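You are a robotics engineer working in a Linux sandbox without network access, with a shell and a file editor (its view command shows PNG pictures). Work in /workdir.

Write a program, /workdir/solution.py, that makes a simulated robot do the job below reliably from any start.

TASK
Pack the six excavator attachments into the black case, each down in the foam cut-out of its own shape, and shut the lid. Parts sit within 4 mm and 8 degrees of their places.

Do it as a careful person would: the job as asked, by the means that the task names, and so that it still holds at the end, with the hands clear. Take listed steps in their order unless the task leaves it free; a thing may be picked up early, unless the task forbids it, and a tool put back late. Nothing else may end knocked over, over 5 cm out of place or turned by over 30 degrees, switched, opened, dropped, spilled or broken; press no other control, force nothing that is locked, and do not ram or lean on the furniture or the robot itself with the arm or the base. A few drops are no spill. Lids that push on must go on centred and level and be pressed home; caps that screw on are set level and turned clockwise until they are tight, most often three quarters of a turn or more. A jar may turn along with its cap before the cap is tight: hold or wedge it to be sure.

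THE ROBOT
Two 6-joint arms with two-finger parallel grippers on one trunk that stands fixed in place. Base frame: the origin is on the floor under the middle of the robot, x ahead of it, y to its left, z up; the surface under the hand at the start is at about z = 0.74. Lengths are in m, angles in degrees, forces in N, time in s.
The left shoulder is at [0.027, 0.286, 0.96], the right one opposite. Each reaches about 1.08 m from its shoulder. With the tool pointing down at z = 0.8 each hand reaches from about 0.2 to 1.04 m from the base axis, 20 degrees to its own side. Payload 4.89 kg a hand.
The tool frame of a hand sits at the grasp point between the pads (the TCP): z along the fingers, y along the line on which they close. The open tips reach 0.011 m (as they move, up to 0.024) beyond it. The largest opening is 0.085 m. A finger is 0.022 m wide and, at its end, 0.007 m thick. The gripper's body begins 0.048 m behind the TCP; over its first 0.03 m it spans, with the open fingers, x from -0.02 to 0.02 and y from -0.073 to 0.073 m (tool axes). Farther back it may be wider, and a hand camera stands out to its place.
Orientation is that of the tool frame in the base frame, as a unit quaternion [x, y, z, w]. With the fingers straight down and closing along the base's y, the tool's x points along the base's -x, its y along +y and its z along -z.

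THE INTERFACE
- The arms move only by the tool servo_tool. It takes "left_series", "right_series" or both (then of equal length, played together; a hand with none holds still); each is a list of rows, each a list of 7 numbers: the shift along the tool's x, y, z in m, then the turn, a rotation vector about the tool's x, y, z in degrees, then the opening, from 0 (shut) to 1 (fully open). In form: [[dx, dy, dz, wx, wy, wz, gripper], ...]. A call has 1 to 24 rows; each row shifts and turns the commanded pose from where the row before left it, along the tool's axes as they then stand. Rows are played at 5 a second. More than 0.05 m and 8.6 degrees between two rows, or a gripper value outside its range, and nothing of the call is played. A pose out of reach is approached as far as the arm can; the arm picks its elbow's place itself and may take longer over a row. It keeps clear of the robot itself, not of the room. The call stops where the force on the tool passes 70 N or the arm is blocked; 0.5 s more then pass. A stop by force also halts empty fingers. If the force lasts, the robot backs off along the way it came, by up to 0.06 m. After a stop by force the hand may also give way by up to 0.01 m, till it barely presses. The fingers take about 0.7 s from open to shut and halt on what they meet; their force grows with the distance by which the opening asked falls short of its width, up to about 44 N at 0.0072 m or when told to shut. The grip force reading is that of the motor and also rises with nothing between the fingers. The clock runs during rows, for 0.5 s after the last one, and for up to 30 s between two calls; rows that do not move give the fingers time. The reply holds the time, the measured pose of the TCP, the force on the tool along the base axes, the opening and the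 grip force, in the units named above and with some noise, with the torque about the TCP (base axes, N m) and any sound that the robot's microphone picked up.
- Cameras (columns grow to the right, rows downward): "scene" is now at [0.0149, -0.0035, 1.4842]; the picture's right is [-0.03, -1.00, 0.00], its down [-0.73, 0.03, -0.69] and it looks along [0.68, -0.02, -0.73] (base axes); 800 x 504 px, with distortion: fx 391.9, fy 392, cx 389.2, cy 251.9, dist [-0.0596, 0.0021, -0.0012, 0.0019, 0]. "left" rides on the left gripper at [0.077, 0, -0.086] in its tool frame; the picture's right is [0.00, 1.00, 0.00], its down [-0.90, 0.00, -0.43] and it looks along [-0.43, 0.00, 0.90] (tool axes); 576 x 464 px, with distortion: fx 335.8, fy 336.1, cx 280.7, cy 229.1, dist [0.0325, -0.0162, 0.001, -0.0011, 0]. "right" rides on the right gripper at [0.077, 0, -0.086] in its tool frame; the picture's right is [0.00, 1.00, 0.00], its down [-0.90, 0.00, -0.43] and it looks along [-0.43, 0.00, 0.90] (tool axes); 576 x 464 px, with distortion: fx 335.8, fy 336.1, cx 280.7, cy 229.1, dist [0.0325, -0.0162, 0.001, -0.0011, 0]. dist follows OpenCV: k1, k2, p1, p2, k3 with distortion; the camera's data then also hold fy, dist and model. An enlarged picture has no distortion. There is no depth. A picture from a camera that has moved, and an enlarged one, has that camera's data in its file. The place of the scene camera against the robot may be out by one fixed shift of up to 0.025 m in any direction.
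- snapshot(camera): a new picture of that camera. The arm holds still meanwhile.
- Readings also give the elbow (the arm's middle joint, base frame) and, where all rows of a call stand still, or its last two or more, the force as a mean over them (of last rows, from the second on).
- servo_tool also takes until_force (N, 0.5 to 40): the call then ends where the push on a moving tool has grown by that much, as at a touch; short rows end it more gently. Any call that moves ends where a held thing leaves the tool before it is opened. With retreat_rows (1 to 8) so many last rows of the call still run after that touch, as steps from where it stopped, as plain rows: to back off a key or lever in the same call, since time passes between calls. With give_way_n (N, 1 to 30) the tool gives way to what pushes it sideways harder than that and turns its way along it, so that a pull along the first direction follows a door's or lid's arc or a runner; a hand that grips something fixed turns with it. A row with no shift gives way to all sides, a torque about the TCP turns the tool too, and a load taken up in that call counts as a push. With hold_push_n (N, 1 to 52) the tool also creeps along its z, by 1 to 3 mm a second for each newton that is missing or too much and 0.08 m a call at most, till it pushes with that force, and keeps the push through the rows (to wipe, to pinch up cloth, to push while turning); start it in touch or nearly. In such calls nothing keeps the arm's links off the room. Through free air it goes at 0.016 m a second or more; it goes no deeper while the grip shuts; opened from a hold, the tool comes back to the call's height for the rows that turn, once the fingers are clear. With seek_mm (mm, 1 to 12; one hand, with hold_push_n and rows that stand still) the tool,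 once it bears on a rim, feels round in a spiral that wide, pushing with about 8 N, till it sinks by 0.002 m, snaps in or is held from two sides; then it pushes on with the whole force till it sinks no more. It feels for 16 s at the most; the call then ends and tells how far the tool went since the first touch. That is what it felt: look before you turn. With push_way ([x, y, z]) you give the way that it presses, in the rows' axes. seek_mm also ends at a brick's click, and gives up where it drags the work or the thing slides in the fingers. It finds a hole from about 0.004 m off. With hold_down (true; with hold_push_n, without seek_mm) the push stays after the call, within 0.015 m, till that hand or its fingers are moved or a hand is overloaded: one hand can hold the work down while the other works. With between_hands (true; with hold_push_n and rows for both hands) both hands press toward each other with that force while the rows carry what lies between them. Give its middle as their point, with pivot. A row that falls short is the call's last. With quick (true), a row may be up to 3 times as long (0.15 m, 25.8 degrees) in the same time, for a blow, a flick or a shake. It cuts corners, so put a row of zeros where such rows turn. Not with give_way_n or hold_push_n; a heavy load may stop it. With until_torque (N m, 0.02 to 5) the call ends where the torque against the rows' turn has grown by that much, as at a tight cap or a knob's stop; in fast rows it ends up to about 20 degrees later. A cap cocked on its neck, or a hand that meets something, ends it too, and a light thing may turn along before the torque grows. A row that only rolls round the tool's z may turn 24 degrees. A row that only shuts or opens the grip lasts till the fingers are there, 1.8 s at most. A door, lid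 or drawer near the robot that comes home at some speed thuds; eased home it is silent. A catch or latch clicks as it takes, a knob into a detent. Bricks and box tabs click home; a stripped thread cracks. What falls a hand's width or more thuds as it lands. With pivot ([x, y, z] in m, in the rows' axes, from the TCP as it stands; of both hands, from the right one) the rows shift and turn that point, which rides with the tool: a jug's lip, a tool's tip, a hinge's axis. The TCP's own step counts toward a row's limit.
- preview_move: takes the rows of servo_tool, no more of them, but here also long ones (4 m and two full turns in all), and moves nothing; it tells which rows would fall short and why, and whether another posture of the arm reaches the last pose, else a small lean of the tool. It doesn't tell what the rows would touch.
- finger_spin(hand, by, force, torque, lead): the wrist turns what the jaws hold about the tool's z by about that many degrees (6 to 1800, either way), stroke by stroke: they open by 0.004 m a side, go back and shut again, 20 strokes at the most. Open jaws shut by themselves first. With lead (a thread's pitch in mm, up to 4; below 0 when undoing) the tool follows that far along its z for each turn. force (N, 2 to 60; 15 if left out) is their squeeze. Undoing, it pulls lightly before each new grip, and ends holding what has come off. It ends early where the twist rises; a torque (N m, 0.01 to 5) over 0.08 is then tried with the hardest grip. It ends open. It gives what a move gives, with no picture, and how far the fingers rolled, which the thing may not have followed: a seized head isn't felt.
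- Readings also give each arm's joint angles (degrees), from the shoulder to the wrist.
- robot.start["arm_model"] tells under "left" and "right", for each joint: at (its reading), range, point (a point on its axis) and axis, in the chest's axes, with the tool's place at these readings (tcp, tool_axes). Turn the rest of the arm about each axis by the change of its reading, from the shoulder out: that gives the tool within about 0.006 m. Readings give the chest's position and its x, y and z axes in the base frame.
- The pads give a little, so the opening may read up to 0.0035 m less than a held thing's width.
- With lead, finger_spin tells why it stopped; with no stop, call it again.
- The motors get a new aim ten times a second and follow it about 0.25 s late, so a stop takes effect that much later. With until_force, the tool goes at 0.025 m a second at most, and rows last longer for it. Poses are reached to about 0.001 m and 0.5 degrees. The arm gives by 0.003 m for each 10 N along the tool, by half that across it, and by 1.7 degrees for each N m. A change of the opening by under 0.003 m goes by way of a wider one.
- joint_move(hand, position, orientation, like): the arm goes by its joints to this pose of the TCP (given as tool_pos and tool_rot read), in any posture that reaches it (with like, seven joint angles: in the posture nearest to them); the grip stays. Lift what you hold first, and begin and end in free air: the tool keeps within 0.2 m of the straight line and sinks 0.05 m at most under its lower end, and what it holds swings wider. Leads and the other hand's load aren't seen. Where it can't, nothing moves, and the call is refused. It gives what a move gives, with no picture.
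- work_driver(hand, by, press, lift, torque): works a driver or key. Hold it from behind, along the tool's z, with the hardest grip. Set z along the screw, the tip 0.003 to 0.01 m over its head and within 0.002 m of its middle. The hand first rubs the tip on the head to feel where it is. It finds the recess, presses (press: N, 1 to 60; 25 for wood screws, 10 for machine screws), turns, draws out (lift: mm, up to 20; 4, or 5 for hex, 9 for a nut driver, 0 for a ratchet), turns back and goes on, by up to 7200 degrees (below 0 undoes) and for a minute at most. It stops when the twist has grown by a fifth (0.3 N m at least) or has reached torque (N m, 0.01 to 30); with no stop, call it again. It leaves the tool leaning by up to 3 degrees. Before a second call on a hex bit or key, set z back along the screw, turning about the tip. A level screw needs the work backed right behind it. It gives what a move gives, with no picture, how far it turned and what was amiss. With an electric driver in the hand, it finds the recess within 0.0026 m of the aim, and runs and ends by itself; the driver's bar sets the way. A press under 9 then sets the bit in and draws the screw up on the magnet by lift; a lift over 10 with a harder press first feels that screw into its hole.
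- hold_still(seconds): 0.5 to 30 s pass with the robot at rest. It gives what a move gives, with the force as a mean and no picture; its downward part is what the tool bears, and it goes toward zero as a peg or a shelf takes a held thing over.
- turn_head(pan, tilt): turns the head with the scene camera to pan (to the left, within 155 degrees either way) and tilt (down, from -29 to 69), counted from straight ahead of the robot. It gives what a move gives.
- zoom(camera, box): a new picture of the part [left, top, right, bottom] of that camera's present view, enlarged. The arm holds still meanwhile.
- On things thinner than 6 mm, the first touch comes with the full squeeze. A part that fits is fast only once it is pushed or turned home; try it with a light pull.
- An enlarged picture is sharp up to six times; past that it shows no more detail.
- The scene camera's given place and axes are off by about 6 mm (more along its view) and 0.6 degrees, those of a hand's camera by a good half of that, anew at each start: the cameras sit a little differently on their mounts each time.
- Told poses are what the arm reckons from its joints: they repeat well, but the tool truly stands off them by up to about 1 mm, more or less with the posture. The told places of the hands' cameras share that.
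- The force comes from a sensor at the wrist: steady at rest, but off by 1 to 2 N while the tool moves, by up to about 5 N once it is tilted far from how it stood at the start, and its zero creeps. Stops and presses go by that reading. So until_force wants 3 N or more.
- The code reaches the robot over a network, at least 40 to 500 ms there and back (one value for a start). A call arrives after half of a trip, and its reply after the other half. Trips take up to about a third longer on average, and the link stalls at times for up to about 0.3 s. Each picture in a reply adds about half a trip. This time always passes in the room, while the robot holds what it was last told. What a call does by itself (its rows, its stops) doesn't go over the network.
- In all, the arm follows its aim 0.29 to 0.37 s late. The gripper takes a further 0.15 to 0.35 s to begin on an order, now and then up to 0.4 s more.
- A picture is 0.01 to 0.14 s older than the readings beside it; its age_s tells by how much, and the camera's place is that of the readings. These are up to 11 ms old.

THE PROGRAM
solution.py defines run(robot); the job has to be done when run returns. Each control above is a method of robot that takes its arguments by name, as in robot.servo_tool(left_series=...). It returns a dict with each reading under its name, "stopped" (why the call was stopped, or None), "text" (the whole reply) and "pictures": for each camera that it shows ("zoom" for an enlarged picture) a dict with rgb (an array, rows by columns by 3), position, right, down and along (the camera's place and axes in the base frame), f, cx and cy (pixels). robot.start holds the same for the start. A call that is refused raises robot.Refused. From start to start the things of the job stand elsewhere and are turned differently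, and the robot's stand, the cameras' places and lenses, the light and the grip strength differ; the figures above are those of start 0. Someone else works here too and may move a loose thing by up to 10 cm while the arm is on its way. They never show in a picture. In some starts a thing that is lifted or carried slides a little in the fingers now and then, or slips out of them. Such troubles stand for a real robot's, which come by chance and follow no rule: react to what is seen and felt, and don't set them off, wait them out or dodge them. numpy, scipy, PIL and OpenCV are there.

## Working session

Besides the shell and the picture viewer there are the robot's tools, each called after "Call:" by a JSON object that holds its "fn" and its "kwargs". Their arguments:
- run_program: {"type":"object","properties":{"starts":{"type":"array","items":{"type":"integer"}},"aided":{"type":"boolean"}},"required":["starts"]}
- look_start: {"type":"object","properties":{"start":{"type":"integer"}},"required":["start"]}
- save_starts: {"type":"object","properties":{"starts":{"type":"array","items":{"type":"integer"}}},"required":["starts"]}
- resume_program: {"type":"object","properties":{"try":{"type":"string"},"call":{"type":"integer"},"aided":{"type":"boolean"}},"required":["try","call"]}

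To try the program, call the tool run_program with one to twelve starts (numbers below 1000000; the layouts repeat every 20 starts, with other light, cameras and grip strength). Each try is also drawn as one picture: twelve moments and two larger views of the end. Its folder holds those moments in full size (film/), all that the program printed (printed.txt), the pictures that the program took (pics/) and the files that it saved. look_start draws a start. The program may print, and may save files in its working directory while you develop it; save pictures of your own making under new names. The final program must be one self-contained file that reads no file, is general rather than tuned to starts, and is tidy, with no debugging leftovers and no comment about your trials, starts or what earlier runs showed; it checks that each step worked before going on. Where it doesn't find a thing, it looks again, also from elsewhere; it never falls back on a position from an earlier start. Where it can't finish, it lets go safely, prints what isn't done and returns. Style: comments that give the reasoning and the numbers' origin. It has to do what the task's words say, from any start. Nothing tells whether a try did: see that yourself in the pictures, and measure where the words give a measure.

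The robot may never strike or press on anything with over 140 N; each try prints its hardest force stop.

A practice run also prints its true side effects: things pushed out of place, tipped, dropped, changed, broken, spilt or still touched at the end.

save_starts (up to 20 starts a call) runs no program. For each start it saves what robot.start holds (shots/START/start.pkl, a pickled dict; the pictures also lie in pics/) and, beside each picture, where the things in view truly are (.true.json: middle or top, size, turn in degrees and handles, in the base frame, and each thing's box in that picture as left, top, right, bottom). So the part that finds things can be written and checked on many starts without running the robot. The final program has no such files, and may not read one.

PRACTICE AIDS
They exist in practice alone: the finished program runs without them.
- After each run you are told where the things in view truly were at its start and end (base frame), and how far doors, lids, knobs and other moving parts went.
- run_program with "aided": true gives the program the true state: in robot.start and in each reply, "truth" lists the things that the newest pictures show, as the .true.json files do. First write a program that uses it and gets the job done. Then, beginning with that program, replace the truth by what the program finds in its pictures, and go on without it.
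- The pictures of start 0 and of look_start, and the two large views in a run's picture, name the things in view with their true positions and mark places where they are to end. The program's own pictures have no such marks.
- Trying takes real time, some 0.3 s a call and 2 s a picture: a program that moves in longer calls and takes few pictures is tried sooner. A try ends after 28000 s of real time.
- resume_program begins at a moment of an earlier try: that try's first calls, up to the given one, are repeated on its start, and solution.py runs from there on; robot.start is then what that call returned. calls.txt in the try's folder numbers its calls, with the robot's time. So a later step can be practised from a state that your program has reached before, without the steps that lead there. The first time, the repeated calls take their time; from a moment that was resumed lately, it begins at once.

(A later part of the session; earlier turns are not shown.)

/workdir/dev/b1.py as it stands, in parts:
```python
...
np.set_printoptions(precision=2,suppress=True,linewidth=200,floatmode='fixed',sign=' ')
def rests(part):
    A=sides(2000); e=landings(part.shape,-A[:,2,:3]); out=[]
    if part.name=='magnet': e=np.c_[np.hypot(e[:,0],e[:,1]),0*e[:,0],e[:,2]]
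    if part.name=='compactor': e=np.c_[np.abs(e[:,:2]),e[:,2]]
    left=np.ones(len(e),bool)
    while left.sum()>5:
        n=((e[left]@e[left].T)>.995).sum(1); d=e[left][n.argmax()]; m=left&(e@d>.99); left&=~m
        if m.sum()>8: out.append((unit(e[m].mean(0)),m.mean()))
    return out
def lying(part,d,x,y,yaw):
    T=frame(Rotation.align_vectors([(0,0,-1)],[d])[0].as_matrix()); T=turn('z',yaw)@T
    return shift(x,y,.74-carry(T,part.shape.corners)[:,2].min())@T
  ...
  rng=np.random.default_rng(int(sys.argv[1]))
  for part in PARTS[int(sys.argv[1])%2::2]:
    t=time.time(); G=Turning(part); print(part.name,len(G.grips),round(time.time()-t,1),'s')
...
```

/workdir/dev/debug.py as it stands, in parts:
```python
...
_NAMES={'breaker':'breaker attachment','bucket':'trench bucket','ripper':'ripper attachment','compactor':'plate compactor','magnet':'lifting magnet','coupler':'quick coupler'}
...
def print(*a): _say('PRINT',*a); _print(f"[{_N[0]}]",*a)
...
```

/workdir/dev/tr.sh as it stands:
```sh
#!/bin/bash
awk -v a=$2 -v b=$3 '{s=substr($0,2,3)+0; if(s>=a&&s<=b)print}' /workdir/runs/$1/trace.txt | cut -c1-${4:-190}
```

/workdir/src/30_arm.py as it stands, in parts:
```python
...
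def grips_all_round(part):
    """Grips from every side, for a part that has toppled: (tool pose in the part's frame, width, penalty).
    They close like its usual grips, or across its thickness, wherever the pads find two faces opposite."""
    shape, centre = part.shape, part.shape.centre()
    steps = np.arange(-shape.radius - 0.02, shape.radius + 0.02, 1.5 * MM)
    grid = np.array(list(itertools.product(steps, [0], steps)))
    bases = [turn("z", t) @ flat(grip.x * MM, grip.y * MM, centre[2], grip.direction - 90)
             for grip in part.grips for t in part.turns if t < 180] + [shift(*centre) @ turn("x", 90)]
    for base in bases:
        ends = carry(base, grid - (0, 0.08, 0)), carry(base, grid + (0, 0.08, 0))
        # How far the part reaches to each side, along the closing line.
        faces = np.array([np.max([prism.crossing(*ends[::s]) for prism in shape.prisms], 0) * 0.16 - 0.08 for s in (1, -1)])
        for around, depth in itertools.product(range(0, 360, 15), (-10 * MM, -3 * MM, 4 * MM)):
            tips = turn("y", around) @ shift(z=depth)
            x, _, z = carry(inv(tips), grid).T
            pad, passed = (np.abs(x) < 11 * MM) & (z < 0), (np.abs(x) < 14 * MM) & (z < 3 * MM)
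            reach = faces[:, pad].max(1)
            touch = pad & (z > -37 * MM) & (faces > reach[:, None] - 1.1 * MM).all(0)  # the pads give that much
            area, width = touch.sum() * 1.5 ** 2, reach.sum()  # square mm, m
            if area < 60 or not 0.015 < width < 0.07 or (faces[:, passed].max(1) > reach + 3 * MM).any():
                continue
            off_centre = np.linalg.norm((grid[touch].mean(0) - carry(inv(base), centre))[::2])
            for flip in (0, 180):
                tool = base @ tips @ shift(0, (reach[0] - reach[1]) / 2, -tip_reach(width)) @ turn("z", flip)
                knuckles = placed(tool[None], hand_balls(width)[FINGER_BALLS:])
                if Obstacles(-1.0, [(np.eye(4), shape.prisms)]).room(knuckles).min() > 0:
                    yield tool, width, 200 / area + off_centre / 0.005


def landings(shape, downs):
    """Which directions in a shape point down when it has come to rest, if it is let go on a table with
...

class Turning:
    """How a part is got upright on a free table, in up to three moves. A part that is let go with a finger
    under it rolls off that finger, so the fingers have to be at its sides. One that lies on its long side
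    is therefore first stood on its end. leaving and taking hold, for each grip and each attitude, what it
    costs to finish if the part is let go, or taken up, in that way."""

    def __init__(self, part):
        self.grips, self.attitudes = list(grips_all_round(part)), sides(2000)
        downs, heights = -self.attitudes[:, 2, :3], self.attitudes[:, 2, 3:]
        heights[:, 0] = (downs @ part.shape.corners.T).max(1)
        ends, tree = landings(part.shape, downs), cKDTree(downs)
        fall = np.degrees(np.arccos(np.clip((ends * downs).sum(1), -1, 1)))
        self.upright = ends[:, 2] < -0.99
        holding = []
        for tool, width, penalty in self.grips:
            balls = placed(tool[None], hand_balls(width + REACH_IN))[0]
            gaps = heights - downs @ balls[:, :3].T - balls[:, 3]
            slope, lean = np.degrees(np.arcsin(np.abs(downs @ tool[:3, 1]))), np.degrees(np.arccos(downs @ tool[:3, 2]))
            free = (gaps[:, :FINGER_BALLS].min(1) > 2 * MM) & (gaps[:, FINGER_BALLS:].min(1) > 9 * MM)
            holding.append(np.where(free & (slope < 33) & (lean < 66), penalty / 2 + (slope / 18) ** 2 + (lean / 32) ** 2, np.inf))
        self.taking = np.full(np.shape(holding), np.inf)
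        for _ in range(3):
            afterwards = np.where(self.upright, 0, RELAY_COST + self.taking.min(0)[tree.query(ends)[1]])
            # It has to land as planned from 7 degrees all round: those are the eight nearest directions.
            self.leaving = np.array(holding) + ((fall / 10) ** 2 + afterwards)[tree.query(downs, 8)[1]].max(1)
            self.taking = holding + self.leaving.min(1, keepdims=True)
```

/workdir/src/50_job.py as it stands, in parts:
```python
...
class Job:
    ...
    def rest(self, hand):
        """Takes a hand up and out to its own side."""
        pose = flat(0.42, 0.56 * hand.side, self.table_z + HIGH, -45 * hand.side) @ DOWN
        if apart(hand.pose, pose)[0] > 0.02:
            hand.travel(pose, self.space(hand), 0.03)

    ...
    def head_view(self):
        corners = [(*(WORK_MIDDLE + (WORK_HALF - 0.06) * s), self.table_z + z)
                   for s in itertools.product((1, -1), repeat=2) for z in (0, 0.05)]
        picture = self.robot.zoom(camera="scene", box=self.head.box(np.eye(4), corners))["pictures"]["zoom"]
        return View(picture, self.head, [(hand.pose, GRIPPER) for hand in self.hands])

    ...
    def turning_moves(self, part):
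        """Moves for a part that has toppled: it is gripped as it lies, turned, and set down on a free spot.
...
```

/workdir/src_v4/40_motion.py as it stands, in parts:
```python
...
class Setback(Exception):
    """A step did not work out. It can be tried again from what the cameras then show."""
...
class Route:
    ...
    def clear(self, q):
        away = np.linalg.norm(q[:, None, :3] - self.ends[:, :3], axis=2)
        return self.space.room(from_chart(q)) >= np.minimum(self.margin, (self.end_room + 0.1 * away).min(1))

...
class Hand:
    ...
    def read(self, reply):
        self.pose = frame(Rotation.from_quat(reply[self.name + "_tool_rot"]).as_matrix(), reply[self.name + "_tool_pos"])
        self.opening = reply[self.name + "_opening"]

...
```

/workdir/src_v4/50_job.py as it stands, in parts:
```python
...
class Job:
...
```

```bash
cd /workdir && sed -i 's/if area < 60 or not/if area < 25 or not/' src/30_arm.py && sed -i 's/for part in PARTS\[int(sys.argv\[1\])%2::2\]:/for part in ([PART[n] for n in sys.argv[2:]] or PARTS[int(sys.argv[1])%2::2]):/' dev/b1.py && (python3 dev/b1.py 0 coupler > tmp/b0.txt 2>&1 & python3 dev/b1.py 1 bucket compactor > tmp/b1.txt 2>&1; wait); cat tmp/b0.txt tmp/b1.txt | sed 's/ 0\.00/ 0/g; s/-0\.00/ 0/g' | cut -c1-220
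```

```text
coupler 208 0.5 s
  [ 0 -0.05  1.00] 0.25 L17 | l c49 w50 lean 42>43 sl 20 fall 6 [ 0 -1.00  0] | l c29 w50 lean 62>27 sl 1 fall 2 [ 0 -0.04 -1.00]  6s
  [ 0 -0.05  1.00] 0.25 L12 | l c52 w50 lean 42>44 sl 15 fall 7 [ 0 -1.00  0] | l c29 w50 lean 49>42 sl 1 fall 2 [ 0 -0.04 -1.00]  4s
  [ 0  1.00  0] 0.17 L 1 | l c63 w31 lean 45>61 sl 2 fall 2 [ 0.96 -0.28  0] | r c29 w42 lean 59>30 sl 0 fall 3 [ 0 -0.05 -1.00]  6s
  [ 0  1.00  0] 0.17 L 0 | l c59 w31 lean 30>37 sl 1 fall 2 [-0.93  0.36  0] | l c17 w42 lean 62>30 sl 0 fall 3 [ 0 -0.05 -1.00]  6s
  [ 0 -1.00  0] 0.12 L10 | l c33 w50 lean 36>54 sl 1 fall 4 [ 0 -0.05 -1.00]  2s
  [ 0 -1.00  0] 0.12 L12 | l c30 w50 lean 49>42 sl 1 fall 2 [ 0 -0.04 -1.00]  2s
  [-0.93  0.36  0] 0.10 L11 | l c14 w42 lean 67>25 sl 0 fall 3 [ 0 -0.05 -1.00]  3s
  [-0.93  0.36  0] 0.10 L18 | l c50 w33 lean 51>51 sl 7 fall 11 [ 0 -1.00  0] | l c31 w50 lean 49>42 sl 1 fall 2 [ 0 -0.04 -1.00]  7s
  [ 0.96 -0.28  0] 0.07 L 7 | l c44 w33 lean 29>39 sl 4 fall 7 [ 0 -1.00  0] | l c29 w50 lean 49>42 sl 1 fall 2 [ 0 -0.04 -1.00]  5s
  [ 0.96 -0.28  0] 0.07 L17 | r c23 w42 lean 61>30 sl 0 fall 3 [ 0 -0.05 -1.00]  1s
  [-0.93 -0.36  0] 0.03 L16 | l c35 w50 lean 54>57 sl 1 fall 2 [ 0 -0.04 -1.00]  2s
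  [-0.93 -0.36  0] 0.03 L 3 | l c13 w42 lean 67>25 sl 0 fall 3 [ 0 -0.05 -1.00]  3s
bucket 226 0.7 s
  [ 0  0  1.00] 0.28 L 9 | r c48 w58 lean 30>57 sl 11 fall 4 [-0.98 -0.21  0] | r c28 w58 lean 46>40 sl 1 fall 5 [ 0  0 -1.00]  4s
  [ 0  0  1.00] 0.28 L10 | r c47 w58 lean 30>57 sl 11 fall 4 [-0.98 -0.21  0] | r c24 w58 lean 61>30 sl 0 fall 0 [ 0  0 -1.00]  4s
  [ 0 -1.00  0] 0.14 L16 | r c52 w34 lean 0>36 sl 0 fall 3 [-0.54 -0.84  0] | r c40 w34 lean 3>46 sl 1 fall 2 [-0.98 -0.21  0] | r c7 w58 lean 61>30 sl 0 fall 0 [ 0  0 -1.00]  5s
  [ 0 -1.00  0] 0.14 L18 | r c41 w34 lean 30>46 sl 1 fall 2 [-0.98 -0.21  0] | r c16 w58 lean 61>30 sl 0 fall 0 [ 0  0 -1.00]  3s
  [ 0.74  0.68  0] 0.11 L 5 | r c45 w58 lean 43>66 sl 1 fall 24 [ 0  0 -1.00]  3s
  [ 0.74  0.68  0] 0.11 L16 | r c54 w34 lean 47>58 sl 5 fall 17 [-0.96  0.27  0] | r c31 w58 lean 47>40 sl 1 fall 5 [ 0  0 -1.00]  6s
  [-0.54 -0.84  0] 0.06 L 1 | r c39 w34 lean 27>16 sl 1 fall 2 [-0.98 -0.21  0] | r c27 w58 lean 46>40 sl 1 fall 5 [ 0  0 -1.00]  3s
  [-0.54 -0.84  0] 0.06 L 0 | r c39 w34 lean 27>16 sl 1 fall 2 [-0.98 -0.21  0] | r c28 w58 lean 46>40 sl 1 fall 5 [ 0  0 -1.00]  4s
  [-0.98 -0.21  0] 0.05 L16 | r c39 w34 lean 12>10 sl 1 fall 3 [-0.98 -0.21  0] | r c27 w58 lean 46>40 sl 1 fall 5 [ 0  0 -1.00]  5s
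  [-0.98 -0.21  0] 0.05 L 6 | r c38 w34 lean 18>16 sl 1 fall 2 [-0.98 -0.21  0] | r c13 w58 lean 60>30 sl 0 fall 0 [ 0  0 -1.00]  2s
  [-0.96  0.28  0] 0.04 L 2 | r c28 w58 lean 47>40 sl 1 fall 5 [ 0  0 -1.00]  2s
  [-0.96  0.28  0] 0.04 L 9 | r c12 w58 lean 61>30 sl 0 fall 0 [ 0  0 -1.00]  0s
  [ 0  1.00  0] 0.03 L18 | r c41 w34 lean 30>42 sl 1 fall 2 [-0.96  0.28  0] | r c27 w58 lean 47>40 sl 1 fall 5 [ 0  0 -1.00]  7s
  [ 0  1.00  0] 0.03 L 4 | r c41 w34 lean 30>37 sl 1 fall 7 [-0.96  0.28  0] | r c27 w58 lean 47>40 sl 1 fall 5 [ 0  0 -1.00]  4s
compactor 246 0.4 s
  [ 0  1.00  0.04] 0.37 L 1 | r c49 w46 lean 45>50 sl 22 fall 6 [-0.88  0  0.47] | r c34 w44 lean 58>55 sl 1 fall 5 [ 0  0 -1.00]  2s
  [ 0  1.00  0.04] 0.37 L 5 | r c50 w46 lean 45>46 sl 20 fall 9 [-0.88  0  0.48] | r c36 w46 lean 43>65 sl 7 fall 12 [ 0  0 -1.00]  5s
  [ 0.88  0  0.47] 0.24 L14 | r c34 w46 lean 43>63 sl 2 fall 12 [ 0  0 -1.00]  2s
  [ 0.88  0  0.47] 0.24 L19 | l c37 w46 lean 43>63 sl 2 fall 12 [ 0  0 -1.00]  2s
  [ 0  0  1.00] 0.05 L18 | r c42 w46 lean 30>28 sl 0 fall 3 [-0.88  0  0.47] | r c32 w44 lean 58>52 sl 5 fall 9 [ 0  0 -1.00]  4s
  [ 0  0  1.00] 0.05 L 5 | r c42 w46 lean 30>29 sl 2 fall 3 [ 0.88  0  0.47] | r c31 w44 lean 58>51 sl 2 fall 9 [ 0  0 -1.00]  3s
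```

```bash
cd /workdir && cat > dev/mktopple.py <<'E'
s=open('src/30_arm.py').read(); t=s[s.index('class Turning:'):].replace('class Turning:','class _Toppling:').replace('self.upright = ends[:, 2] < -0.99','self.upright = _GOAL[0](ends)')
b=open('dev/b1.py').read(); b=b[b.index('def rests'):b.index('def lying')]
open('dev/topple.py','w').write('\n\n_GOAL=[None]\n'+t+b+'''
_pack=Job.pack; _choose=Job.choose; _Turning=Turning; _DONE=set(); _RNG=[None]
def _choose2(self,part):
    m=min(self.turning_moves(part),key=lambda m:m.cost,default=None)
    if m is None or np.isinf(m.cost): raise Setback('no topple move')
    return m
def pack(self,part):
    global Turning
    if part.name in _DONE: return _pack(self,part)
    _DONE.add(part.name)
    if _RNG[0] is None: _RNG[0]=np.random.default_rng(int(self.case[0,3]*1e8))
    R=[r for r in rests(part) if r[0][2]>-.9]; w=np.array([r[1] for r in R]); d=R[_RNG[0].choice(len(R),p=w/w.sum())][0]
    def goal(e):
        if part.name=='magnet': e=np.c_[np.hypot(e[:,0],e[:,1]),0*e[:,0],e[:,2]]
        if part.name=='compactor': e=np.c_[np.abs(e[:,:2]),e[:,2]]
        return e@d>.98
    _GOAL[0]=goal; Turning=_Toppling; Job.choose=_choose2
    try:
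        for _ in range(3):
            _pack(self,part)
            if part.name not in self.where or goal(landings(part.shape,-self.where[part.name][None,2,:3]))[0]: break
    except Setback as e: print('topple:',e)
    finally: Turning=_Turning; Job.choose=_choose
    for h in self.hands: self.rest(h)
    self.head_view(); t=_TRUTH.get(_NAMES[part.name]); print('TOPPLED',part.name,np.round(d,1),'tilt',t and t['tilt'])
    self.where.pop(part.name,None); self.failures.clear()
Job.pack=pack
''')
E
python3 dev/mktopple.py && dev/build.sh dev/topple.py
```

```text
2001 solution.py
```

Call:
{"fn": "run_program", "kwargs": {"starts": [0,6], "aided": true}}

```text
start 0: the program ran to its end; ended at 1576 s after 522 calls; force stops 0; side effects: none; picture: runs/020_start0/film.png
truly, at the start (base frame, m): attachment case middle [0.805, -0.058, 0.756], turned 0.0 degrees; breaker attachment middle [0.778, 0.246, 0.756], turned 75.0 degrees; trench bucket middle [0.799, -0.251, 0.757], turned 126.0 degrees; ripper attachment middle [0.56, -0.097, 0.756], turned 175.0 degrees; plate compactor middle [0.654, -0.376, 0.763], turned 134.0 degrees; lifting magnet middle [0.679, 0.134, 0.762], turned 49.0 degrees; quick coupler middle [0.562, 0.28, 0.756], turned 0.0 degrees; attachment case lid middle [0.805, 0.098, 0.874], turned to 100.0 degrees (shut 0.0, open 100.0)
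truly, at the end (base frame, m): attachment case middle [0.805, -0.058, 0.756], turned 0.0 degrees; breaker attachment middle [0.746, -0.006, 0.768], turned 0.0 degrees; trench bucket middle [0.886, -0.009, 0.769], turned -1.0 degrees; ripper attachment middle [0.71, -0.097, 0.768], turned 89.0 degrees; plate compactor middle [0.777, -0.102, 0.775], turned -90.0 degrees; lifting magnet middle [0.845, -0.113, 0.774], turned 44.0 degrees; quick coupler middle [0.645, -0.247, 0.761], turned -59.0 degrees; blue elbow middle [0.565, 0.614, 0.766], turned -90.0 degrees; relief valve middle [0.57, 0.656, 0.767], turned -90.0 degrees; pressure gauge middle [0.57, 0.702, 0.766], turned -90.0 degrees; electric cross screwdriver middle [0.759, 0.698, 0.899], turned -90.0 degrees; fitting block middle [0.57, 0.68, 0.751], turned -90.0 degrees; cross screwdriver middle [0.76, 0.614, 0.841], turned -90.0 degrees; red elbow middle [0.565, 0.746, 0.766], turned -90.0 degrees
truly, parts that move: attachment case lid turns from 0 (shut) to 100 (open) degrees: 100 at the start, 100 to 100 on the way, 100 at the end; way bar (green end pushed in: it drives in; red: o slides from -5 (shut) to 5 (open) mm: 5 at the start, 5 to 5 on the way, 5 at the end
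[37] TOPPLED compactor [0.9 0.  0.5] tilt 118
[95] topple: the breaker could not be gripped
[97] TOPPLED breaker [ 0.1  1.  -0. ] tilt 90
[164] TOPPLED bucket [ 0.7  0.7 -0. ] tilt 90
[174] Setback: the bucket was not found as it was last seen
[216] TOPPLED ripper [0.1 1.  0. ] tilt 90
[264] TOPPLED coupler [0. 1. 0.] tilt 90
[329] topple: the magnet was not found as it was last seen
[331] TOPPLED magnet [0.7 0.  0.7] tilt 95
[341] Setback: the magnet was not found as it was last seen
[410] Setback: the coupler keeps changing its place
[428] Setback: the coupler keeps changing its place
[446] Setback: the coupler keeps changing its place
[464] Setback: the coupler keeps changing its place
[514] Setback: the coupler keeps changing its place
[522] Setback: a hand has no free way
[522] Setback: a hand has no free way
[522] Setback: a hand has no free way
[522] Setback: a hand has no free way
[522] Setback: a hand has no free way
[522] Setback: a hand has no free way
[522] Setback: a hand has no free way
[522] Setback: a hand has no free way
[522] Setback: a hand has no free way
[522] Setback: a hand has no free way
[522] Setback: a hand has no free way
[522] Setback: a hand has no free way
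[522] Setback: a hand has no free way
[522] Setback: a hand has no free way
[522] Setback: a hand has no free way
[522] Setback: a hand has no free way
[522] Setback: a hand has no free way
[522] Setback: a hand has no free way
[522] Setback: a hand has no free way
[522] Setback: a hand has no free way
[522] Setback: a hand has no free way
[522] Setback: a hand has no free way
[522] Setback: a hand has no free way
[522] Setback: a hand has no free way
[522] Setback: a hand has no free way
[522] Setback: a hand has no free way
[522] Setback: a hand has no free way
[522] Setback: a hand has no free way
[522] Setback: a hand has no free way
[522] Setback: a hand has no free way
[522] Setback: a hand has no free way
[522] Setback: a hand has no free way
[522] Setback: a hand has no free way
[522] Setback: the tries are used up
[522] Setback: a hand has no free way
[522] Setback: a hand has no free way
[522] Setback: a hand has no free way
[522] Not done: the coupler is not packed; the lid is not shut.
real 2138 cpu 466

start 6: the program ran to its end; ended at 1157 s after 393 calls; force stops 0; side effects: none; picture: runs/020_start6/film.png
truly, at the start (base frame, m): attachment case middle [0.699, -0.108, 0.756], turned -90.0 degrees; breaker attachment middle [0.71, 0.116, 0.756], turned 167.0 degrees; trench bucket middle [0.886, -0.372, 0.757], turned 97.0 degrees; ripper attachment middle [0.639, -0.36, 0.756], turned 109.0 degrees; plate compactor middle [0.689, -0.484, 0.763], turned 136.0 degrees; lifting magnet middle [0.705, 0.21, 0.762], turned 28.0 degrees; quick coupler middle [0.669, 0.346, 0.756], turned 24.0 degrees; attachment case lid middle [0.854, -0.11, 0.874], turned to 100.0 degrees (shut 0.0, open 100.0)
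truly, at the end (base frame, m): attachment case middle [0.699, -0.108, 0.756], turned -90.0 degrees; breaker attachment middle [0.751, -0.048, 0.768], turned -90.0 degrees; lifting magnet middle [0.643, -0.147, 0.774], turned 43.0 degrees; quick coupler middle [0.651, -0.223, 0.768], turned 0.0 degrees; relief valve middle [0.62, 0.556, 0.767], turned -90.0 degrees; pressure gauge middle [0.62, 0.602, 0.766], turned -90.0 degrees; blue elbow middle [0.615, 0.514, 0.766], turned -90.0 degrees; red elbow middle [0.615, 0.646, 0.766], turned -90.0 degrees; fitting block middle [0.62, 0.58, 0.751], turned -90.0 degrees
truly, parts that move: attachment case lid turns from 0 (shut) to 100 (open) degrees: 100 at the start, -0 to 100 on the way, -0 at the end; way bar (green end pushed in: it drives in; red: o slides from -5 (shut) to 5 (open) mm: 5 at the start, 5 to 5 on the way, 5 at the end; electric cross screwdriver shaft turns from 0 (shut) to 360 (open) degrees: 0 at the start, 0 to 0 on the way, 0 at the end
[39] TOPPLED compactor [0. 1. 0.] tilt 92
[86] topple: the breaker could not be gripped
[88] TOPPLED breaker [ 0.1 -1.  -0. ] tilt 90
[130] TOPPLED bucket [ 0.7  0.7 -0. ] tilt 90
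[195] TOPPLED ripper [-0.1 -1.  -0. ] tilt 90
[262] TOPPLED coupler [ 0. -0.  1.] tilt 177
[272] Setback: the coupler was not found as it was last seen
[297] TOPPLED magnet [ 1.  0. -0.] tilt 95
[307] Setback: the magnet was not found as it was last seen
[329] Setback: the coupler was not found as it was last seen
[393] All six parts are packed and the lid is shut.
real 1499 cpu 303
```

```bash
cd /workdir && grep -E "CHOOSE|PRINT|INSPECT|heard|AGAIN|sight" runs/020_start0/trace.txt | grep -E "coupler" | awk '{s=substr($0,2,3)+0; if(s>=260&&s<=432||s>=495)print}' | cut -c1-200 | head -70; dev/tr.sh 020_start0 512 522 170 | grep -v PRINT | head -30
```

```text
[264  743.3] PRINT TOPPLED coupler [0. 1. 0.] tilt 90
[272  757.4] INSPECT coupler [0.787 0.178] ('(780.2 163.1 761.0 yaw -32.2 tilt 89.9)', 90, [789.0, 176.0, 761.0]) ([0.79, 0.178, 0.761], -32.0, 90, None)
[272  757.4] CHOOSE coupler ('left', 'T127 w31 to 90', 63.5, '(771.9 187.0 780.2 yaw -32.3 tilt 45.0)', '(638.2 -255.9 784.7 yaw 179.4 tilt 53.1)', True)
[275  780.6]   AGAIN coupler ('(780.1 163.4 762.1 yaw -32.2 tilt 88.3)', 92, [789.0, 177.0, 762.0]) ([0.79, 0.178, 0.761], -32.0, 90, None)
[275  780.6] CHOOSE coupler ('left', 'T127 w31 to 90', 61.6, '(771.8 188.0 780.5 yaw -30.5 tilt 46.2)', '(638.2 -255.9 784.7 yaw 179.4 tilt 53.1)', True)
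[286  829.5] CHOOSE coupler ('right', 2, 21.0, '(662.4 -286.5 786.2 yaw 104.3 tilt 59.7)', '(917.4 -124.3 799.1 yaw -90.4 tilt 30.0)', False)
[291  842.3]   AGAIN coupler ('(658.8 -240.0 766.8 yaw 0.4 tilt 89.9)', 90, [659.0, -256.0, 767.0]) ([0.659, -0.256, 0.767], 0.0, 90, None)
[291  842.3] CHOOSE coupler ('right', 'T93 w33 to 94', 44.1, '(667.6 -255.9 784.5 yaw -179.9 tilt 29.3)', '(638.8 -237.1 778.8 yaw 116.6 tilt 38.8)', True)
[294  853.0]   AGAIN coupler ('(658.7 -240.3 766.9 yaw -0.7 tilt 89.9)', 90, [659.0, -256.0, 767.0]) ([0.659, -0.256, 0.767], 0.0, 90, None)
[294  853.0] CHOOSE coupler ('right', 'T93 w33 to 94', 42.1, '(667.7 -256.1 784.5 yaw 179.7 tilt 30.2)', '(638.8 -237.1 778.8 yaw 116.6 tilt 38.8)', True)
[391 1145.0] CHOOSE coupler ('right', 'T37 w50 to 3', 30.6, '(635.8 -266.1 779.4 yaw -175.9 tilt 54.8)', '(699.3 -241.1 774.7 yaw 175.1 tilt 42.2)', True)
[395 1157.9]   AGAIN coupler ('(659.4 -238.6 760.8 yaw -59.0 tilt 87.9)', 88, [646.0, -247.0, 761.0]) ([0.645, -0.247, 0.761], -59.0, 90, None)
[395 1157.9] CHOOSE coupler ('right', 0, 22.0, '(622.8 -261.5 771.6 yaw 0.3 tilt 57.1)', '(909.3 -102.6 795.9 yaw 158.5 tilt 30.0)', False)
[398 1167.8]   AGAIN coupler ('(659.0 -239.7 761.0 yaw -59.3 tilt 89.7)', 90, [645.0, -248.0, 761.0]) ([0.645, -0.247, 0.761], -59.0, 90, None)
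[398 1167.8] CHOOSE coupler ('right', 'T37 w50 to 3', 29.3, '(635.0 -263.4 780.2 yaw -169.1 tilt 49.0)', '(699.3 -241.1 774.7 yaw 175.1 tilt 42.2)', True)
[401 1179.4]   AGAIN coupler ('(659.5 -238.9 760.8 yaw -59.1 tilt 88.5)', 89, [646.0, -247.0, 761.0]) ([0.645, -0.247, 0.761], -59.0, 90, None)
[401 1179.4] CHOOSE coupler ('right', 0, 23.0, '(622.7 -261.8 771.2 yaw -0.1 tilt 57.8)', '(909.3 -102.6 795.9 yaw 158.5 tilt 30.0)', False)
[404 1189.4]   AGAIN coupler ('(658.9 -239.2 761.0 yaw -59.2 tilt 89.7)', 90, [645.0, -247.0, 761.0]) ([0.645, -0.247, 0.761], -59.0, 90, None)
[404 1189.4] CHOOSE coupler ('right', 'T37 w50 to 3', 29.3, '(634.9 -263.0 780.2 yaw -169.1 tilt 49.0)', '(699.3 -241.1 774.7 yaw 175.1 tilt 42.2)', True)
[407 1201.1]   AGAIN coupler ('(659.7 -238.6 760.8 yaw -59.1 tilt 88.4)', 88, [646.0, -247.0, 761.0]) ([0.645, -0.247, 0.761], -59.0, 90, None)
[407 1201.1] CHOOSE coupler ('right', 0, 22.8, '(622.9 -261.5 771.2 yaw -0.1 tilt 57.6)', '(909.3 -102.6 795.9 yaw 158.5 tilt 30.0)', False)
[410 1211.1]   AGAIN coupler ('(658.7 -239.5 761.0 yaw -59.3 tilt 89.7)', 90, [645.0, -248.0, 761.0]) ([0.645, -0.247, 0.761], -59.0, 90, None)
[410 1211.1] PRINT Setback: the coupler keeps changing its place
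[410 1211.1] CHOOSE coupler ('right', 'T37 w50 to 3', 29.3, '(634.8 -263.3 780.2 yaw -169.1 tilt 49.0)', '(699.3 -241.1 774.7 yaw 175.1 tilt 42.2)', True)
[413 1222.8]   AGAIN coupler ('(659.7 -238.8 760.8 yaw -59.2 tilt 88.2)', 88, [646.0, -247.0, 761.0]) ([0.645, -0.247, 0.761], -59.0, 90, None)
[413 1222.8] CHOOSE coupler ('right', 0, 22.5, '(623.0 -261.6 771.4 yaw -0.0 tilt 57.4)', '(909.3 -102.6 795.9 yaw 158.5 tilt 30.0)', False)
[416 1232.7]   AGAIN coupler ('(658.7 -239.4 761.0 yaw -59.3 tilt 89.7)', 90, [645.0, -247.0, 761.0]) ([0.645, -0.247, 0.761], -59.0, 90, None)
[416 1232.7] CHOOSE coupler ('right', 'T37 w50 to 3', 29.3, '(634.8 -263.1 780.2 yaw -169.1 tilt 49.0)', '(699.3 -241.1 774.7 yaw 175.1 tilt 42.2)', True)
[419 1244.4]   AGAIN coupler ('(659.6 -238.8 760.8 yaw -59.1 tilt 88.4)', 88, [646.0, -247.0, 761.0]) ([0.645, -0.247, 0.761], -59.0, 90, None)
[419 1244.4] CHOOSE coupler ('right', 0, 22.8, '(622.8 -261.7 771.2 yaw -0.1 tilt 57.6)', '(909.3 -102.6 795.9 yaw 158.5 tilt 30.0)', False)
[422 1254.4]   AGAIN coupler ('(658.8 -239.4 761.0 yaw -59.3 tilt 89.7)', 90, [645.0, -248.0, 761.0]) ([0.645, -0.247, 0.761], -59.0, 90, None)
[422 1254.4] CHOOSE coupler ('right', 'T37 w50 to 3', 29.3, '(634.9 -263.2 780.2 yaw -169.1 tilt 49.0)', '(699.3 -241.1 774.7 yaw 175.1 tilt 42.2)', True)
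[425 1266.0]   AGAIN coupler ('(659.4 -238.8 760.8 yaw -59.1 tilt 88.4)', 88, [646.0, -247.0, 761.0]) ([0.645, -0.247, 0.761], -59.0, 90, None)
[425 1266.0] CHOOSE coupler ('right', 0, 22.8, '(622.7 -261.7 771.3 yaw -0.1 tilt 57.6)', '(909.3 -102.6 795.9 yaw 158.5 tilt 30.0)', False)
[428 1275.9]   AGAIN coupler ('(658.8 -239.7 761.0 yaw -59.3 tilt 89.7)', 90, [645.0, -248.0, 761.0]) ([0.645, -0.247, 0.761], -59.0, 90, None)
[428 1275.9] PRINT Setback: the coupler keeps changing its place
[428 1275.9] CHOOSE coupler ('right', 'T37 w50 to 3', 29.3, '(634.9 -263.5 780.2 yaw -169.1 tilt 49.0)', '(699.3 -241.1 774.7 yaw 175.1 tilt 42.2)', True)
[431 1287.4]   AGAIN coupler ('(659.3 -239.1 760.8 yaw -59.2 tilt 88.0)', 88, [646.0, -247.0, 761.0]) ([0.645, -0.247, 0.761], -59.0, 90, None)
[431 1287.4] CHOOSE coupler ('right', 0, 22.2, '(622.6 -261.8 771.5 yaw 0.2 tilt 57.2)', '(909.3 -102.6 795.9 yaw 158.5 tilt 30.0)', False)
[496 1492.5] CHOOSE coupler ('right', 'T37 w50 to 3', 29.3, '(635.0 -263.3 780.2 yaw -169.1 tilt 49.0)', '(699.3 -241.1 774.7 yaw 175.1 tilt 42.2)', True)
[499 1499.8]   AGAIN coupler ('(659.5 -238.8 760.8 yaw -59.2 tilt 88.3)', 88, [646.0, -247.0, 761.0]) ([0.645, -0.247, 0.761], -59.0, 90, None)
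[499 1499.8] CHOOSE coupler ('right', 0, 22.6, '(622.8 -261.6 771.3 yaw 0.0 tilt 57.5)', '(909.3 -102.6 795.9 yaw 158.5 tilt 30.0)', False)
[502 1509.7]   AGAIN coupler ('(658.8 -239.4 761.0 yaw -59.3 tilt 89.7)', 90, [645.0, -248.0, 761.0]) ([0.645, -0.247, 0.761], -59.0, 90, None)
[502 1509.7] CHOOSE coupler ('right', 'T37 w50 to 3', 29.3, '(634.9 -263.1 780.2 yaw -169.1 tilt 49.0)', '(699.3 -241.1 774.7 yaw 175.1 tilt 42.2)', True)
[505 1521.3]   AGAIN coupler ('(659.6 -238.8 760.8 yaw -59.2 tilt 88.1)', 88, [646.0, -247.0, 761.0]) ([0.645, -0.247, 0.761], -59.0, 90, None)
[505 1521.3] CHOOSE coupler ('right', 0, 22.3, '(622.9 -261.6 771.5 yaw 0.1 tilt 57.3)', '(909.3 -102.6 795.9 yaw 158.5 tilt 30.0)', False)
[508 1531.2]   AGAIN coupler ('(658.6 -239.3 761.1 yaw -59.3 tilt 89.7)', 90, [645.0, -247.0, 761.0]) ([0.645, -0.247, 0.761], -59.0, 90, None)
[508 1531.2] CHOOSE coupler ('right', 'T37 w50 to 3', 29.3, '(634.7 -263.1 780.2 yaw -169.1 tilt 48.9)', '(699.3 -241.1 774.7 yaw 175.1 tilt 42.2)', True)
[511 1542.9]   AGAIN coupler ('(659.4 -239.1 760.7 yaw -59.4 tilt 88.1)', 88, [646.0, -247.0, 761.0]) ([0.645, -0.247, 0.761], -59.0, 90, None)
[511 1542.9] CHOOSE coupler ('right', 0, 22.2, '(622.7 -261.7 771.4 yaw -0.1 tilt 57.3)', '(909.3 -102.6 795.9 yaw 158.5 tilt 30.0)', False)
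[514 1552.8]   AGAIN coupler ('(658.6 -239.7 761.2 yaw -59.7 tilt 89.7)', 90, [645.0, -248.0, 761.0]) ([0.645, -0.247, 0.761], -59.0, 90, None)
[514 1552.8] PRINT Setback: the coupler keeps changing its place
[514 1552.8] CHOOSE coupler ('right', 'T37 w50 to 3', 29.3, '(634.8 -263.3 780.4 yaw -169.3 tilt 48.9)', '(699.3 -241.1 774.7 yaw 175.1 tilt 42.2)', True)
[517 1564.5]   AGAIN coupler ('(658.0 -240.2 761.0 yaw -60.9 tilt 88.1)', 88, [645.0, -248.0, 762.0]) ([0.645, -0.247, 0.761], -59.0, 90, None)
[517 1564.5] CHOOSE coupler ('right', 0, 19.0, '(622.6 -263.5 771.2 yaw -2.3 tilt 58.9)', '(909.3 -102.6 795.9 yaw 158.5 tilt 30.0)', False)
[520 1574.9]   AGAIN coupler ('(656.5 -241.5 762.9 yaw -63.2 tilt 89.2)', 91, [644.0, -249.0, 763.0]) ([0.645, -0.247, 0.761], -59.0, 90, None)
[520 1574.9] CHOOSE coupler ('right', 0, 15.1, '(623.0 -265.2 770.8 yaw -5.8 tilt 62.5)', '(909.3 -102.6 795.9 yaw 158.5 tilt 30.0)', False)
[522 1576.3]   AGAIN coupler False ([0.645, -0.247, 0.761], -59.0, 90, None)
[522 1576.3] PRINT Not done: the coupler is not packed; the lid is not shut.
[512 1549.0]    servo right 24 uf None pos [0.5849, -0.2873, 0.8128] F [-0.9, -0.4, -0.4] op 0.064 0.0  
[513 1552.8]    servo right 16 uf None pos [0.5838, -0.287, 0.801] F [0.6, 1.1, 0.9] op 0.064 0.0  
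[514 1552.8] view 138 right
[514 1552.8]   AGAIN coupler ('(658.6 -239.7 761.2 yaw -59.7 tilt 89.7)', 90, [645.0, -248.0, 761.0]) ([0.645, -0.247, 0.761], -59.0, 90, None)
[514 1552.8] CHOOSE coupler ('right', 'T37 w50 to 3', 29.3, '(634.8 -263.3 780.4 yaw -169.3 tilt 48.9)', '(699.3 -241.1 774.7 yaw 175.1 tilt 42.2)', True)
[515 1560.6]    servo right 24 uf None pos [0.5895, -0.2885, 0.8162] F [-0.4, 0.6, 0.0] op 0.064 0.1  
[516 1564.5]    servo right 16 uf None pos [0.6079, -0.2947, 0.816] F [-0.7, 0.3, 0.7] op 0.064 0.1  
[517 1564.5] view 139 right
[517 1564.5]   AGAIN coupler ('(658.0 -240.2 761.0 yaw -60.9 tilt 88.1)', 88, [645.0, -248.0, 762.0]) ([0.645, -0.247, 0.761], -59.0, 90, None)
[517 1564.5] CHOOSE coupler ('right', 0, 19.0, '(622.6 -263.5 771.2 yaw -2.3 tilt 58.9)', '(909.3 -102.6 795.9 yaw 158.5 tilt 30.0)', False)
[518 1570.6]    servo right 24 uf None pos [0.5862, -0.2917, 0.8143] F [-1.1, -1.2, -0.4] op 0.064 0.0  
[519 1574.9]    servo right 18 uf None pos [0.5862, -0.2918, 0.7993] F [0.0, 0.1, 0.4] op 0.064 0.0  
[520 1574.9] view 140 right
[520 1574.9]   AGAIN coupler ('(656.5 -241.5 762.9 yaw -63.2 tilt 89.2)', 91, [644.0, -249.0, 763.0]) ([0.645, -0.247, 0.761], -59.0, 90, None)
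[520 1574.9] CHOOSE coupler ('right', 0, 15.1, '(623.0 -265.2 770.8 yaw -5.8 tilt 62.5)', '(909.3 -102.6 795.9 yaw 158.5 tilt 30.0)', False)
[521 1576.3]    servo right 2 uf None pos [0.5879, -0.2964, 0.7957] F [-0.3, 0.6, 1.1] op 0.064 0.1  
[522 1576.3] view 141 right
[522 1576.3]   AGAIN coupler False ([0.645, -0.247, 0.761], -59.0, 90, None)
```

```bash
cd /workdir && f(){ grep -E "CHOOSE|PRINT|INSPECT|heard|AGAIN|sight" runs/$1/trace.txt | grep -E "$2|heard" | awk -v a=$3 -v b=$4 '{s=substr($0,2,3)+0; if(s>=a&&s<=b)print}' | cut -c1-190; echo; }; f 020_start0 bucket 160 185; f 020_start0 magnet 318 350; f 020_start6 coupler 260 340;  f 020_start6 magnet 295 315
```

```text
[164  436.8] PRINT TOPPLED bucket [ 0.7  0.7 -0. ] tilt 90
[165  436.8]   sight 46 bucket (735.9 -253.7 748.6 yaw 122.6 tilt 13.6) 1.15/0.64 ([0.745, -0.252, 0.754], 88.0, 90, None)
[165  436.8] CHOOSE bucket ('right', 0, 2.5, '(738.4 -259.8 791.1 yaw -57.2 tilt 8.6)', '(867.6 -9.9 792.1 yaw 179.6 tilt 5.0)', False)
[168  444.0]   AGAIN bucket False ([0.745, -0.252, 0.754], 88.0, 90, None)
[174  455.6] INSPECT bucket [ 0.736 -0.254] ('(761.2 -253.9 754.7 yaw 87.7 tilt 89.9)', 90, [744.0, -253.0, 754.0]) ([0.745, -0.252, 0.754], 88.0, 90, None)
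[174  455.6] PRINT Setback: the bucket was not found as it was last seen
[174  455.6] CHOOSE bucket ('right', 'T27 w58 to 24', 41.2, '(743.3 -278.7 782.8 yaw 177.9 tilt 42.4)', '(772.9 -284.4 788.4 yaw 120.0 tilt 65.6)', True)
[177  477.6]   AGAIN bucket ('(761.8 -253.5 754.5 yaw 88.3 tilt 89.9)', 90, [745.0, -252.0, 754.0]) ([0.745, -0.252, 0.754], 88.0, 90, None)
[177  477.6] CHOOSE bucket ('right', 'T27 w58 to 24', 39.5, '(744.1 -278.5 782.7 yaw 178.1 tilt 42.6)', '(772.9 -284.4 788.4 yaw 120.0 tilt 65.6)', True)

[321  941.9]   AGAIN magnet False ([0.579, 0.106, 0.765], -68.0, 95, None)
[329  962.0] INSPECT magnet [0.6   0.121] ('(598.0 114.9 769.2 yaw 108.1 tilt 84.0)', 96, [579.0, 105.0, 767.0]) ([0.579, 0.106, 0.765], -68.0, 95, None)
[329  962.0] PRINT topple: the magnet was not found as it was last seen
[331  980.8] PRINT TOPPLED magnet [0.7 0.  0.7] tilt 95
[332  980.8]   sight 85 magnet (593.6 107.9 746.9 yaw -1.6 tilt 14.9) 1.27/0.75 ([0.579, 0.106, 0.765], -68.0, 95, None)
[332  980.8] CHOOSE magnet ('right', 0, 2.7, '(595.7 120.4 797.3 yaw -151.2 tilt 12.1)', '(842.3 -113.7 804.2 yaw 179.6 tilt 5.0)', False)
[335  988.6]   AGAIN magnet False ([0.579, 0.106, 0.765], -68.0, 95, None)
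[341 1004.2] INSPECT magnet [0.594 0.108] ('(598.1 114.7 769.1 yaw -60.0 tilt 84.1)', 96, [579.0, 105.0, 767.0]) ([0.579, 0.106, 0.765], -68.0, 95, None)
[341 1004.2] PRINT Setback: the magnet was not found as it was last seen
[341 1004.2] CHOOSE magnet ('left', 'T161 w54 to 5', 25.3, '(577.5 105.0 780.9 yaw -151.4 tilt 36.0)', '(841.8 172.2 764.8 yaw -96.6 tilt 55.2)', True)
[344 1028.6]   AGAIN magnet ('(596.0 114.0 768.9 yaw -59.8 tilt 84.5)', 96, [577.0, 104.0, 767.0]) ([0.579, 0.106, 0.765], -68.0, 95, None)
[344 1028.6] CHOOSE magnet ('left', 'T161 w54 to 5', 23.3, '(575.6 103.9 780.9 yaw -152.1 tilt 35.5)', '(841.8 172.2 764.8 yaw -96.6 tilt 55.2)', True)

[262  748.9] PRINT TOPPLED coupler [ 0. -0.  1.] tilt 177
[263  748.9]   sight 71 coupler (763.4 122.5 740.0 yaw 28.7 tilt 0.1) 1.17/0.71 ([0.76, 0.121, 0.755], -150.0, 177, None)
[263  748.9] CHOOSE coupler ('left', 0, 2.1, '(763.1 126.4 781.0 yaw 97.6 tilt 0.1)', '(653.9 -218.8 793.3 yaw 68.6 tilt 0.0)', False)
[266  756.4]   AGAIN coupler False ([0.76, 0.121, 0.755], -150.0, 177, None)
[272  768.4] INSPECT coupler [0.763 0.122] ('(761.6 119.7 771.7 yaw -149.9 tilt 3.1)', 177, [761.0, 121.0, 756.0]) ([0.76, 0.121, 0.755], -150.0, 177, None)
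[272  768.4] PRINT Setback: the coupler was not found as it was last seen
[272  768.4] CHOOSE coupler ('left', 'T21 w50 to 95', 49.8, '(744.9 132.3 774.1 yaw 140.1 tilt 42.2)', '(673.0 116.5 783.5 yaw 137.4 tilt 43.1)', True)
[274  789.6]   AGAIN coupler ('(763.5 118.7 771.7 yaw -150.4 tilt 3.1)', 177, [763.0, 119.0, 756.0]) ([0.76, 0.121, 0.755], -150.0, 177, None)
[274  789.6] CHOOSE coupler ('left', 'T21 w50 to 95', 47.8, '(746.9 131.3 774.1 yaw 139.8 tilt 42.1)', '(673.0 116.5 783.5 yaw 137.4 tilt 43.1)', True)
[319  925.8] CHOOSE coupler ('left', 'T36 w50 to 3', 31.1, '(655.4 145.6 778.4 yaw -80.3 tilt 53.6)', '(740.7 121.1 774.6 yaw 175.1 tilt 42.2)', True)
[322  932.5]   AGAIN coupler False ([0.725, 0.153, 0.761], -149.0, 90, None)
[329  951.5] INSPECT coupler [0.679 0.12 ] ('(733.8 138.8 760.9 yaw -149.1 tilt 89.8)', 90, [726.0, 152.0, 761.0]) ([0.725, 0.153, 0.761], -149.0, 90, None)
[329  951.5] PRINT Setback: the coupler was not found as it was last seen
[329  951.5] CHOOSE coupler ('left', 'T37 w50 to 5', 30.8, '(710.0 162.5 780.3 yaw 101.1 tilt 48.6)', '(748.0 104.3 774.7 yaw 65.3 tilt 42.7)', True)
[332  980.3]   AGAIN coupler ('(734.7 138.6 760.8 yaw -148.8 tilt 87.9)', 88, [727.0, 152.0, 761.0]) ([0.725, 0.153, 0.761], -149.0, 90, None)
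[332  980.3] CHOOSE coupler ('left', 'T37 w50 to 5', 28.2, '(711.3 161.7 781.4 yaw 102.2 tilt 46.6)', '(748.0 104.3 774.7 yaw 65.3 tilt 42.7)', True)

[297  853.9] PRINT TOPPLED magnet [ 1.  0. -0.] tilt 95
[298  853.9]   sight 81 magnet (801.5 202.4 740.0 yaw -2.8 tilt 0.1) 1.24/0.70 ([0.777, 0.198, 0.765], 147.0, 95, None)
[298  853.9] CHOOSE magnet ('left', 0, 1.2, '(801.6 202.3 791.1 yaw 177.2 tilt 0.1)', '(644.4 -148.2 803.3 yaw 149.7 tilt 0.0)', False)
[301  861.0]   AGAIN magnet False ([0.777, 0.198, 0.765], 147.0, 95, None)
[307  874.6] INSPECT magnet [0.802 0.202] ('(799.6 198.0 769.1 yaw -85.9 tilt 84.1)', 96, [778.0, 198.0, 767.0]) ([0.777, 0.198, 0.765], 147.0, 95, None)
[307  874.6] PRINT Setback: the magnet was not found as it was last seen
[307  874.6] CHOOSE magnet ('left', 'T161 w54 to 5', 24.4, '(776.8 196.4 780.8 yaw 175.1 tilt 36.6)', '(727.7 229.6 764.8 yaw -126.6 tilt 55.2)', True)
[310  897.3]   AGAIN magnet ('(797.2 198.0 768.9 yaw -85.8 tilt 84.5)', 95, [776.0, 198.0, 767.0]) ([0.777, 0.198, 0.765], 147.0, 95, None)
[310  897.3] CHOOSE magnet ('left', 'T161 w54 to 5', 22.4, '(774.5 195.7 780.7 yaw 173.8 tilt 36.6)', '(727.7 229.6 764.8 yaw -126.6 tilt 55.2)', True)
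```

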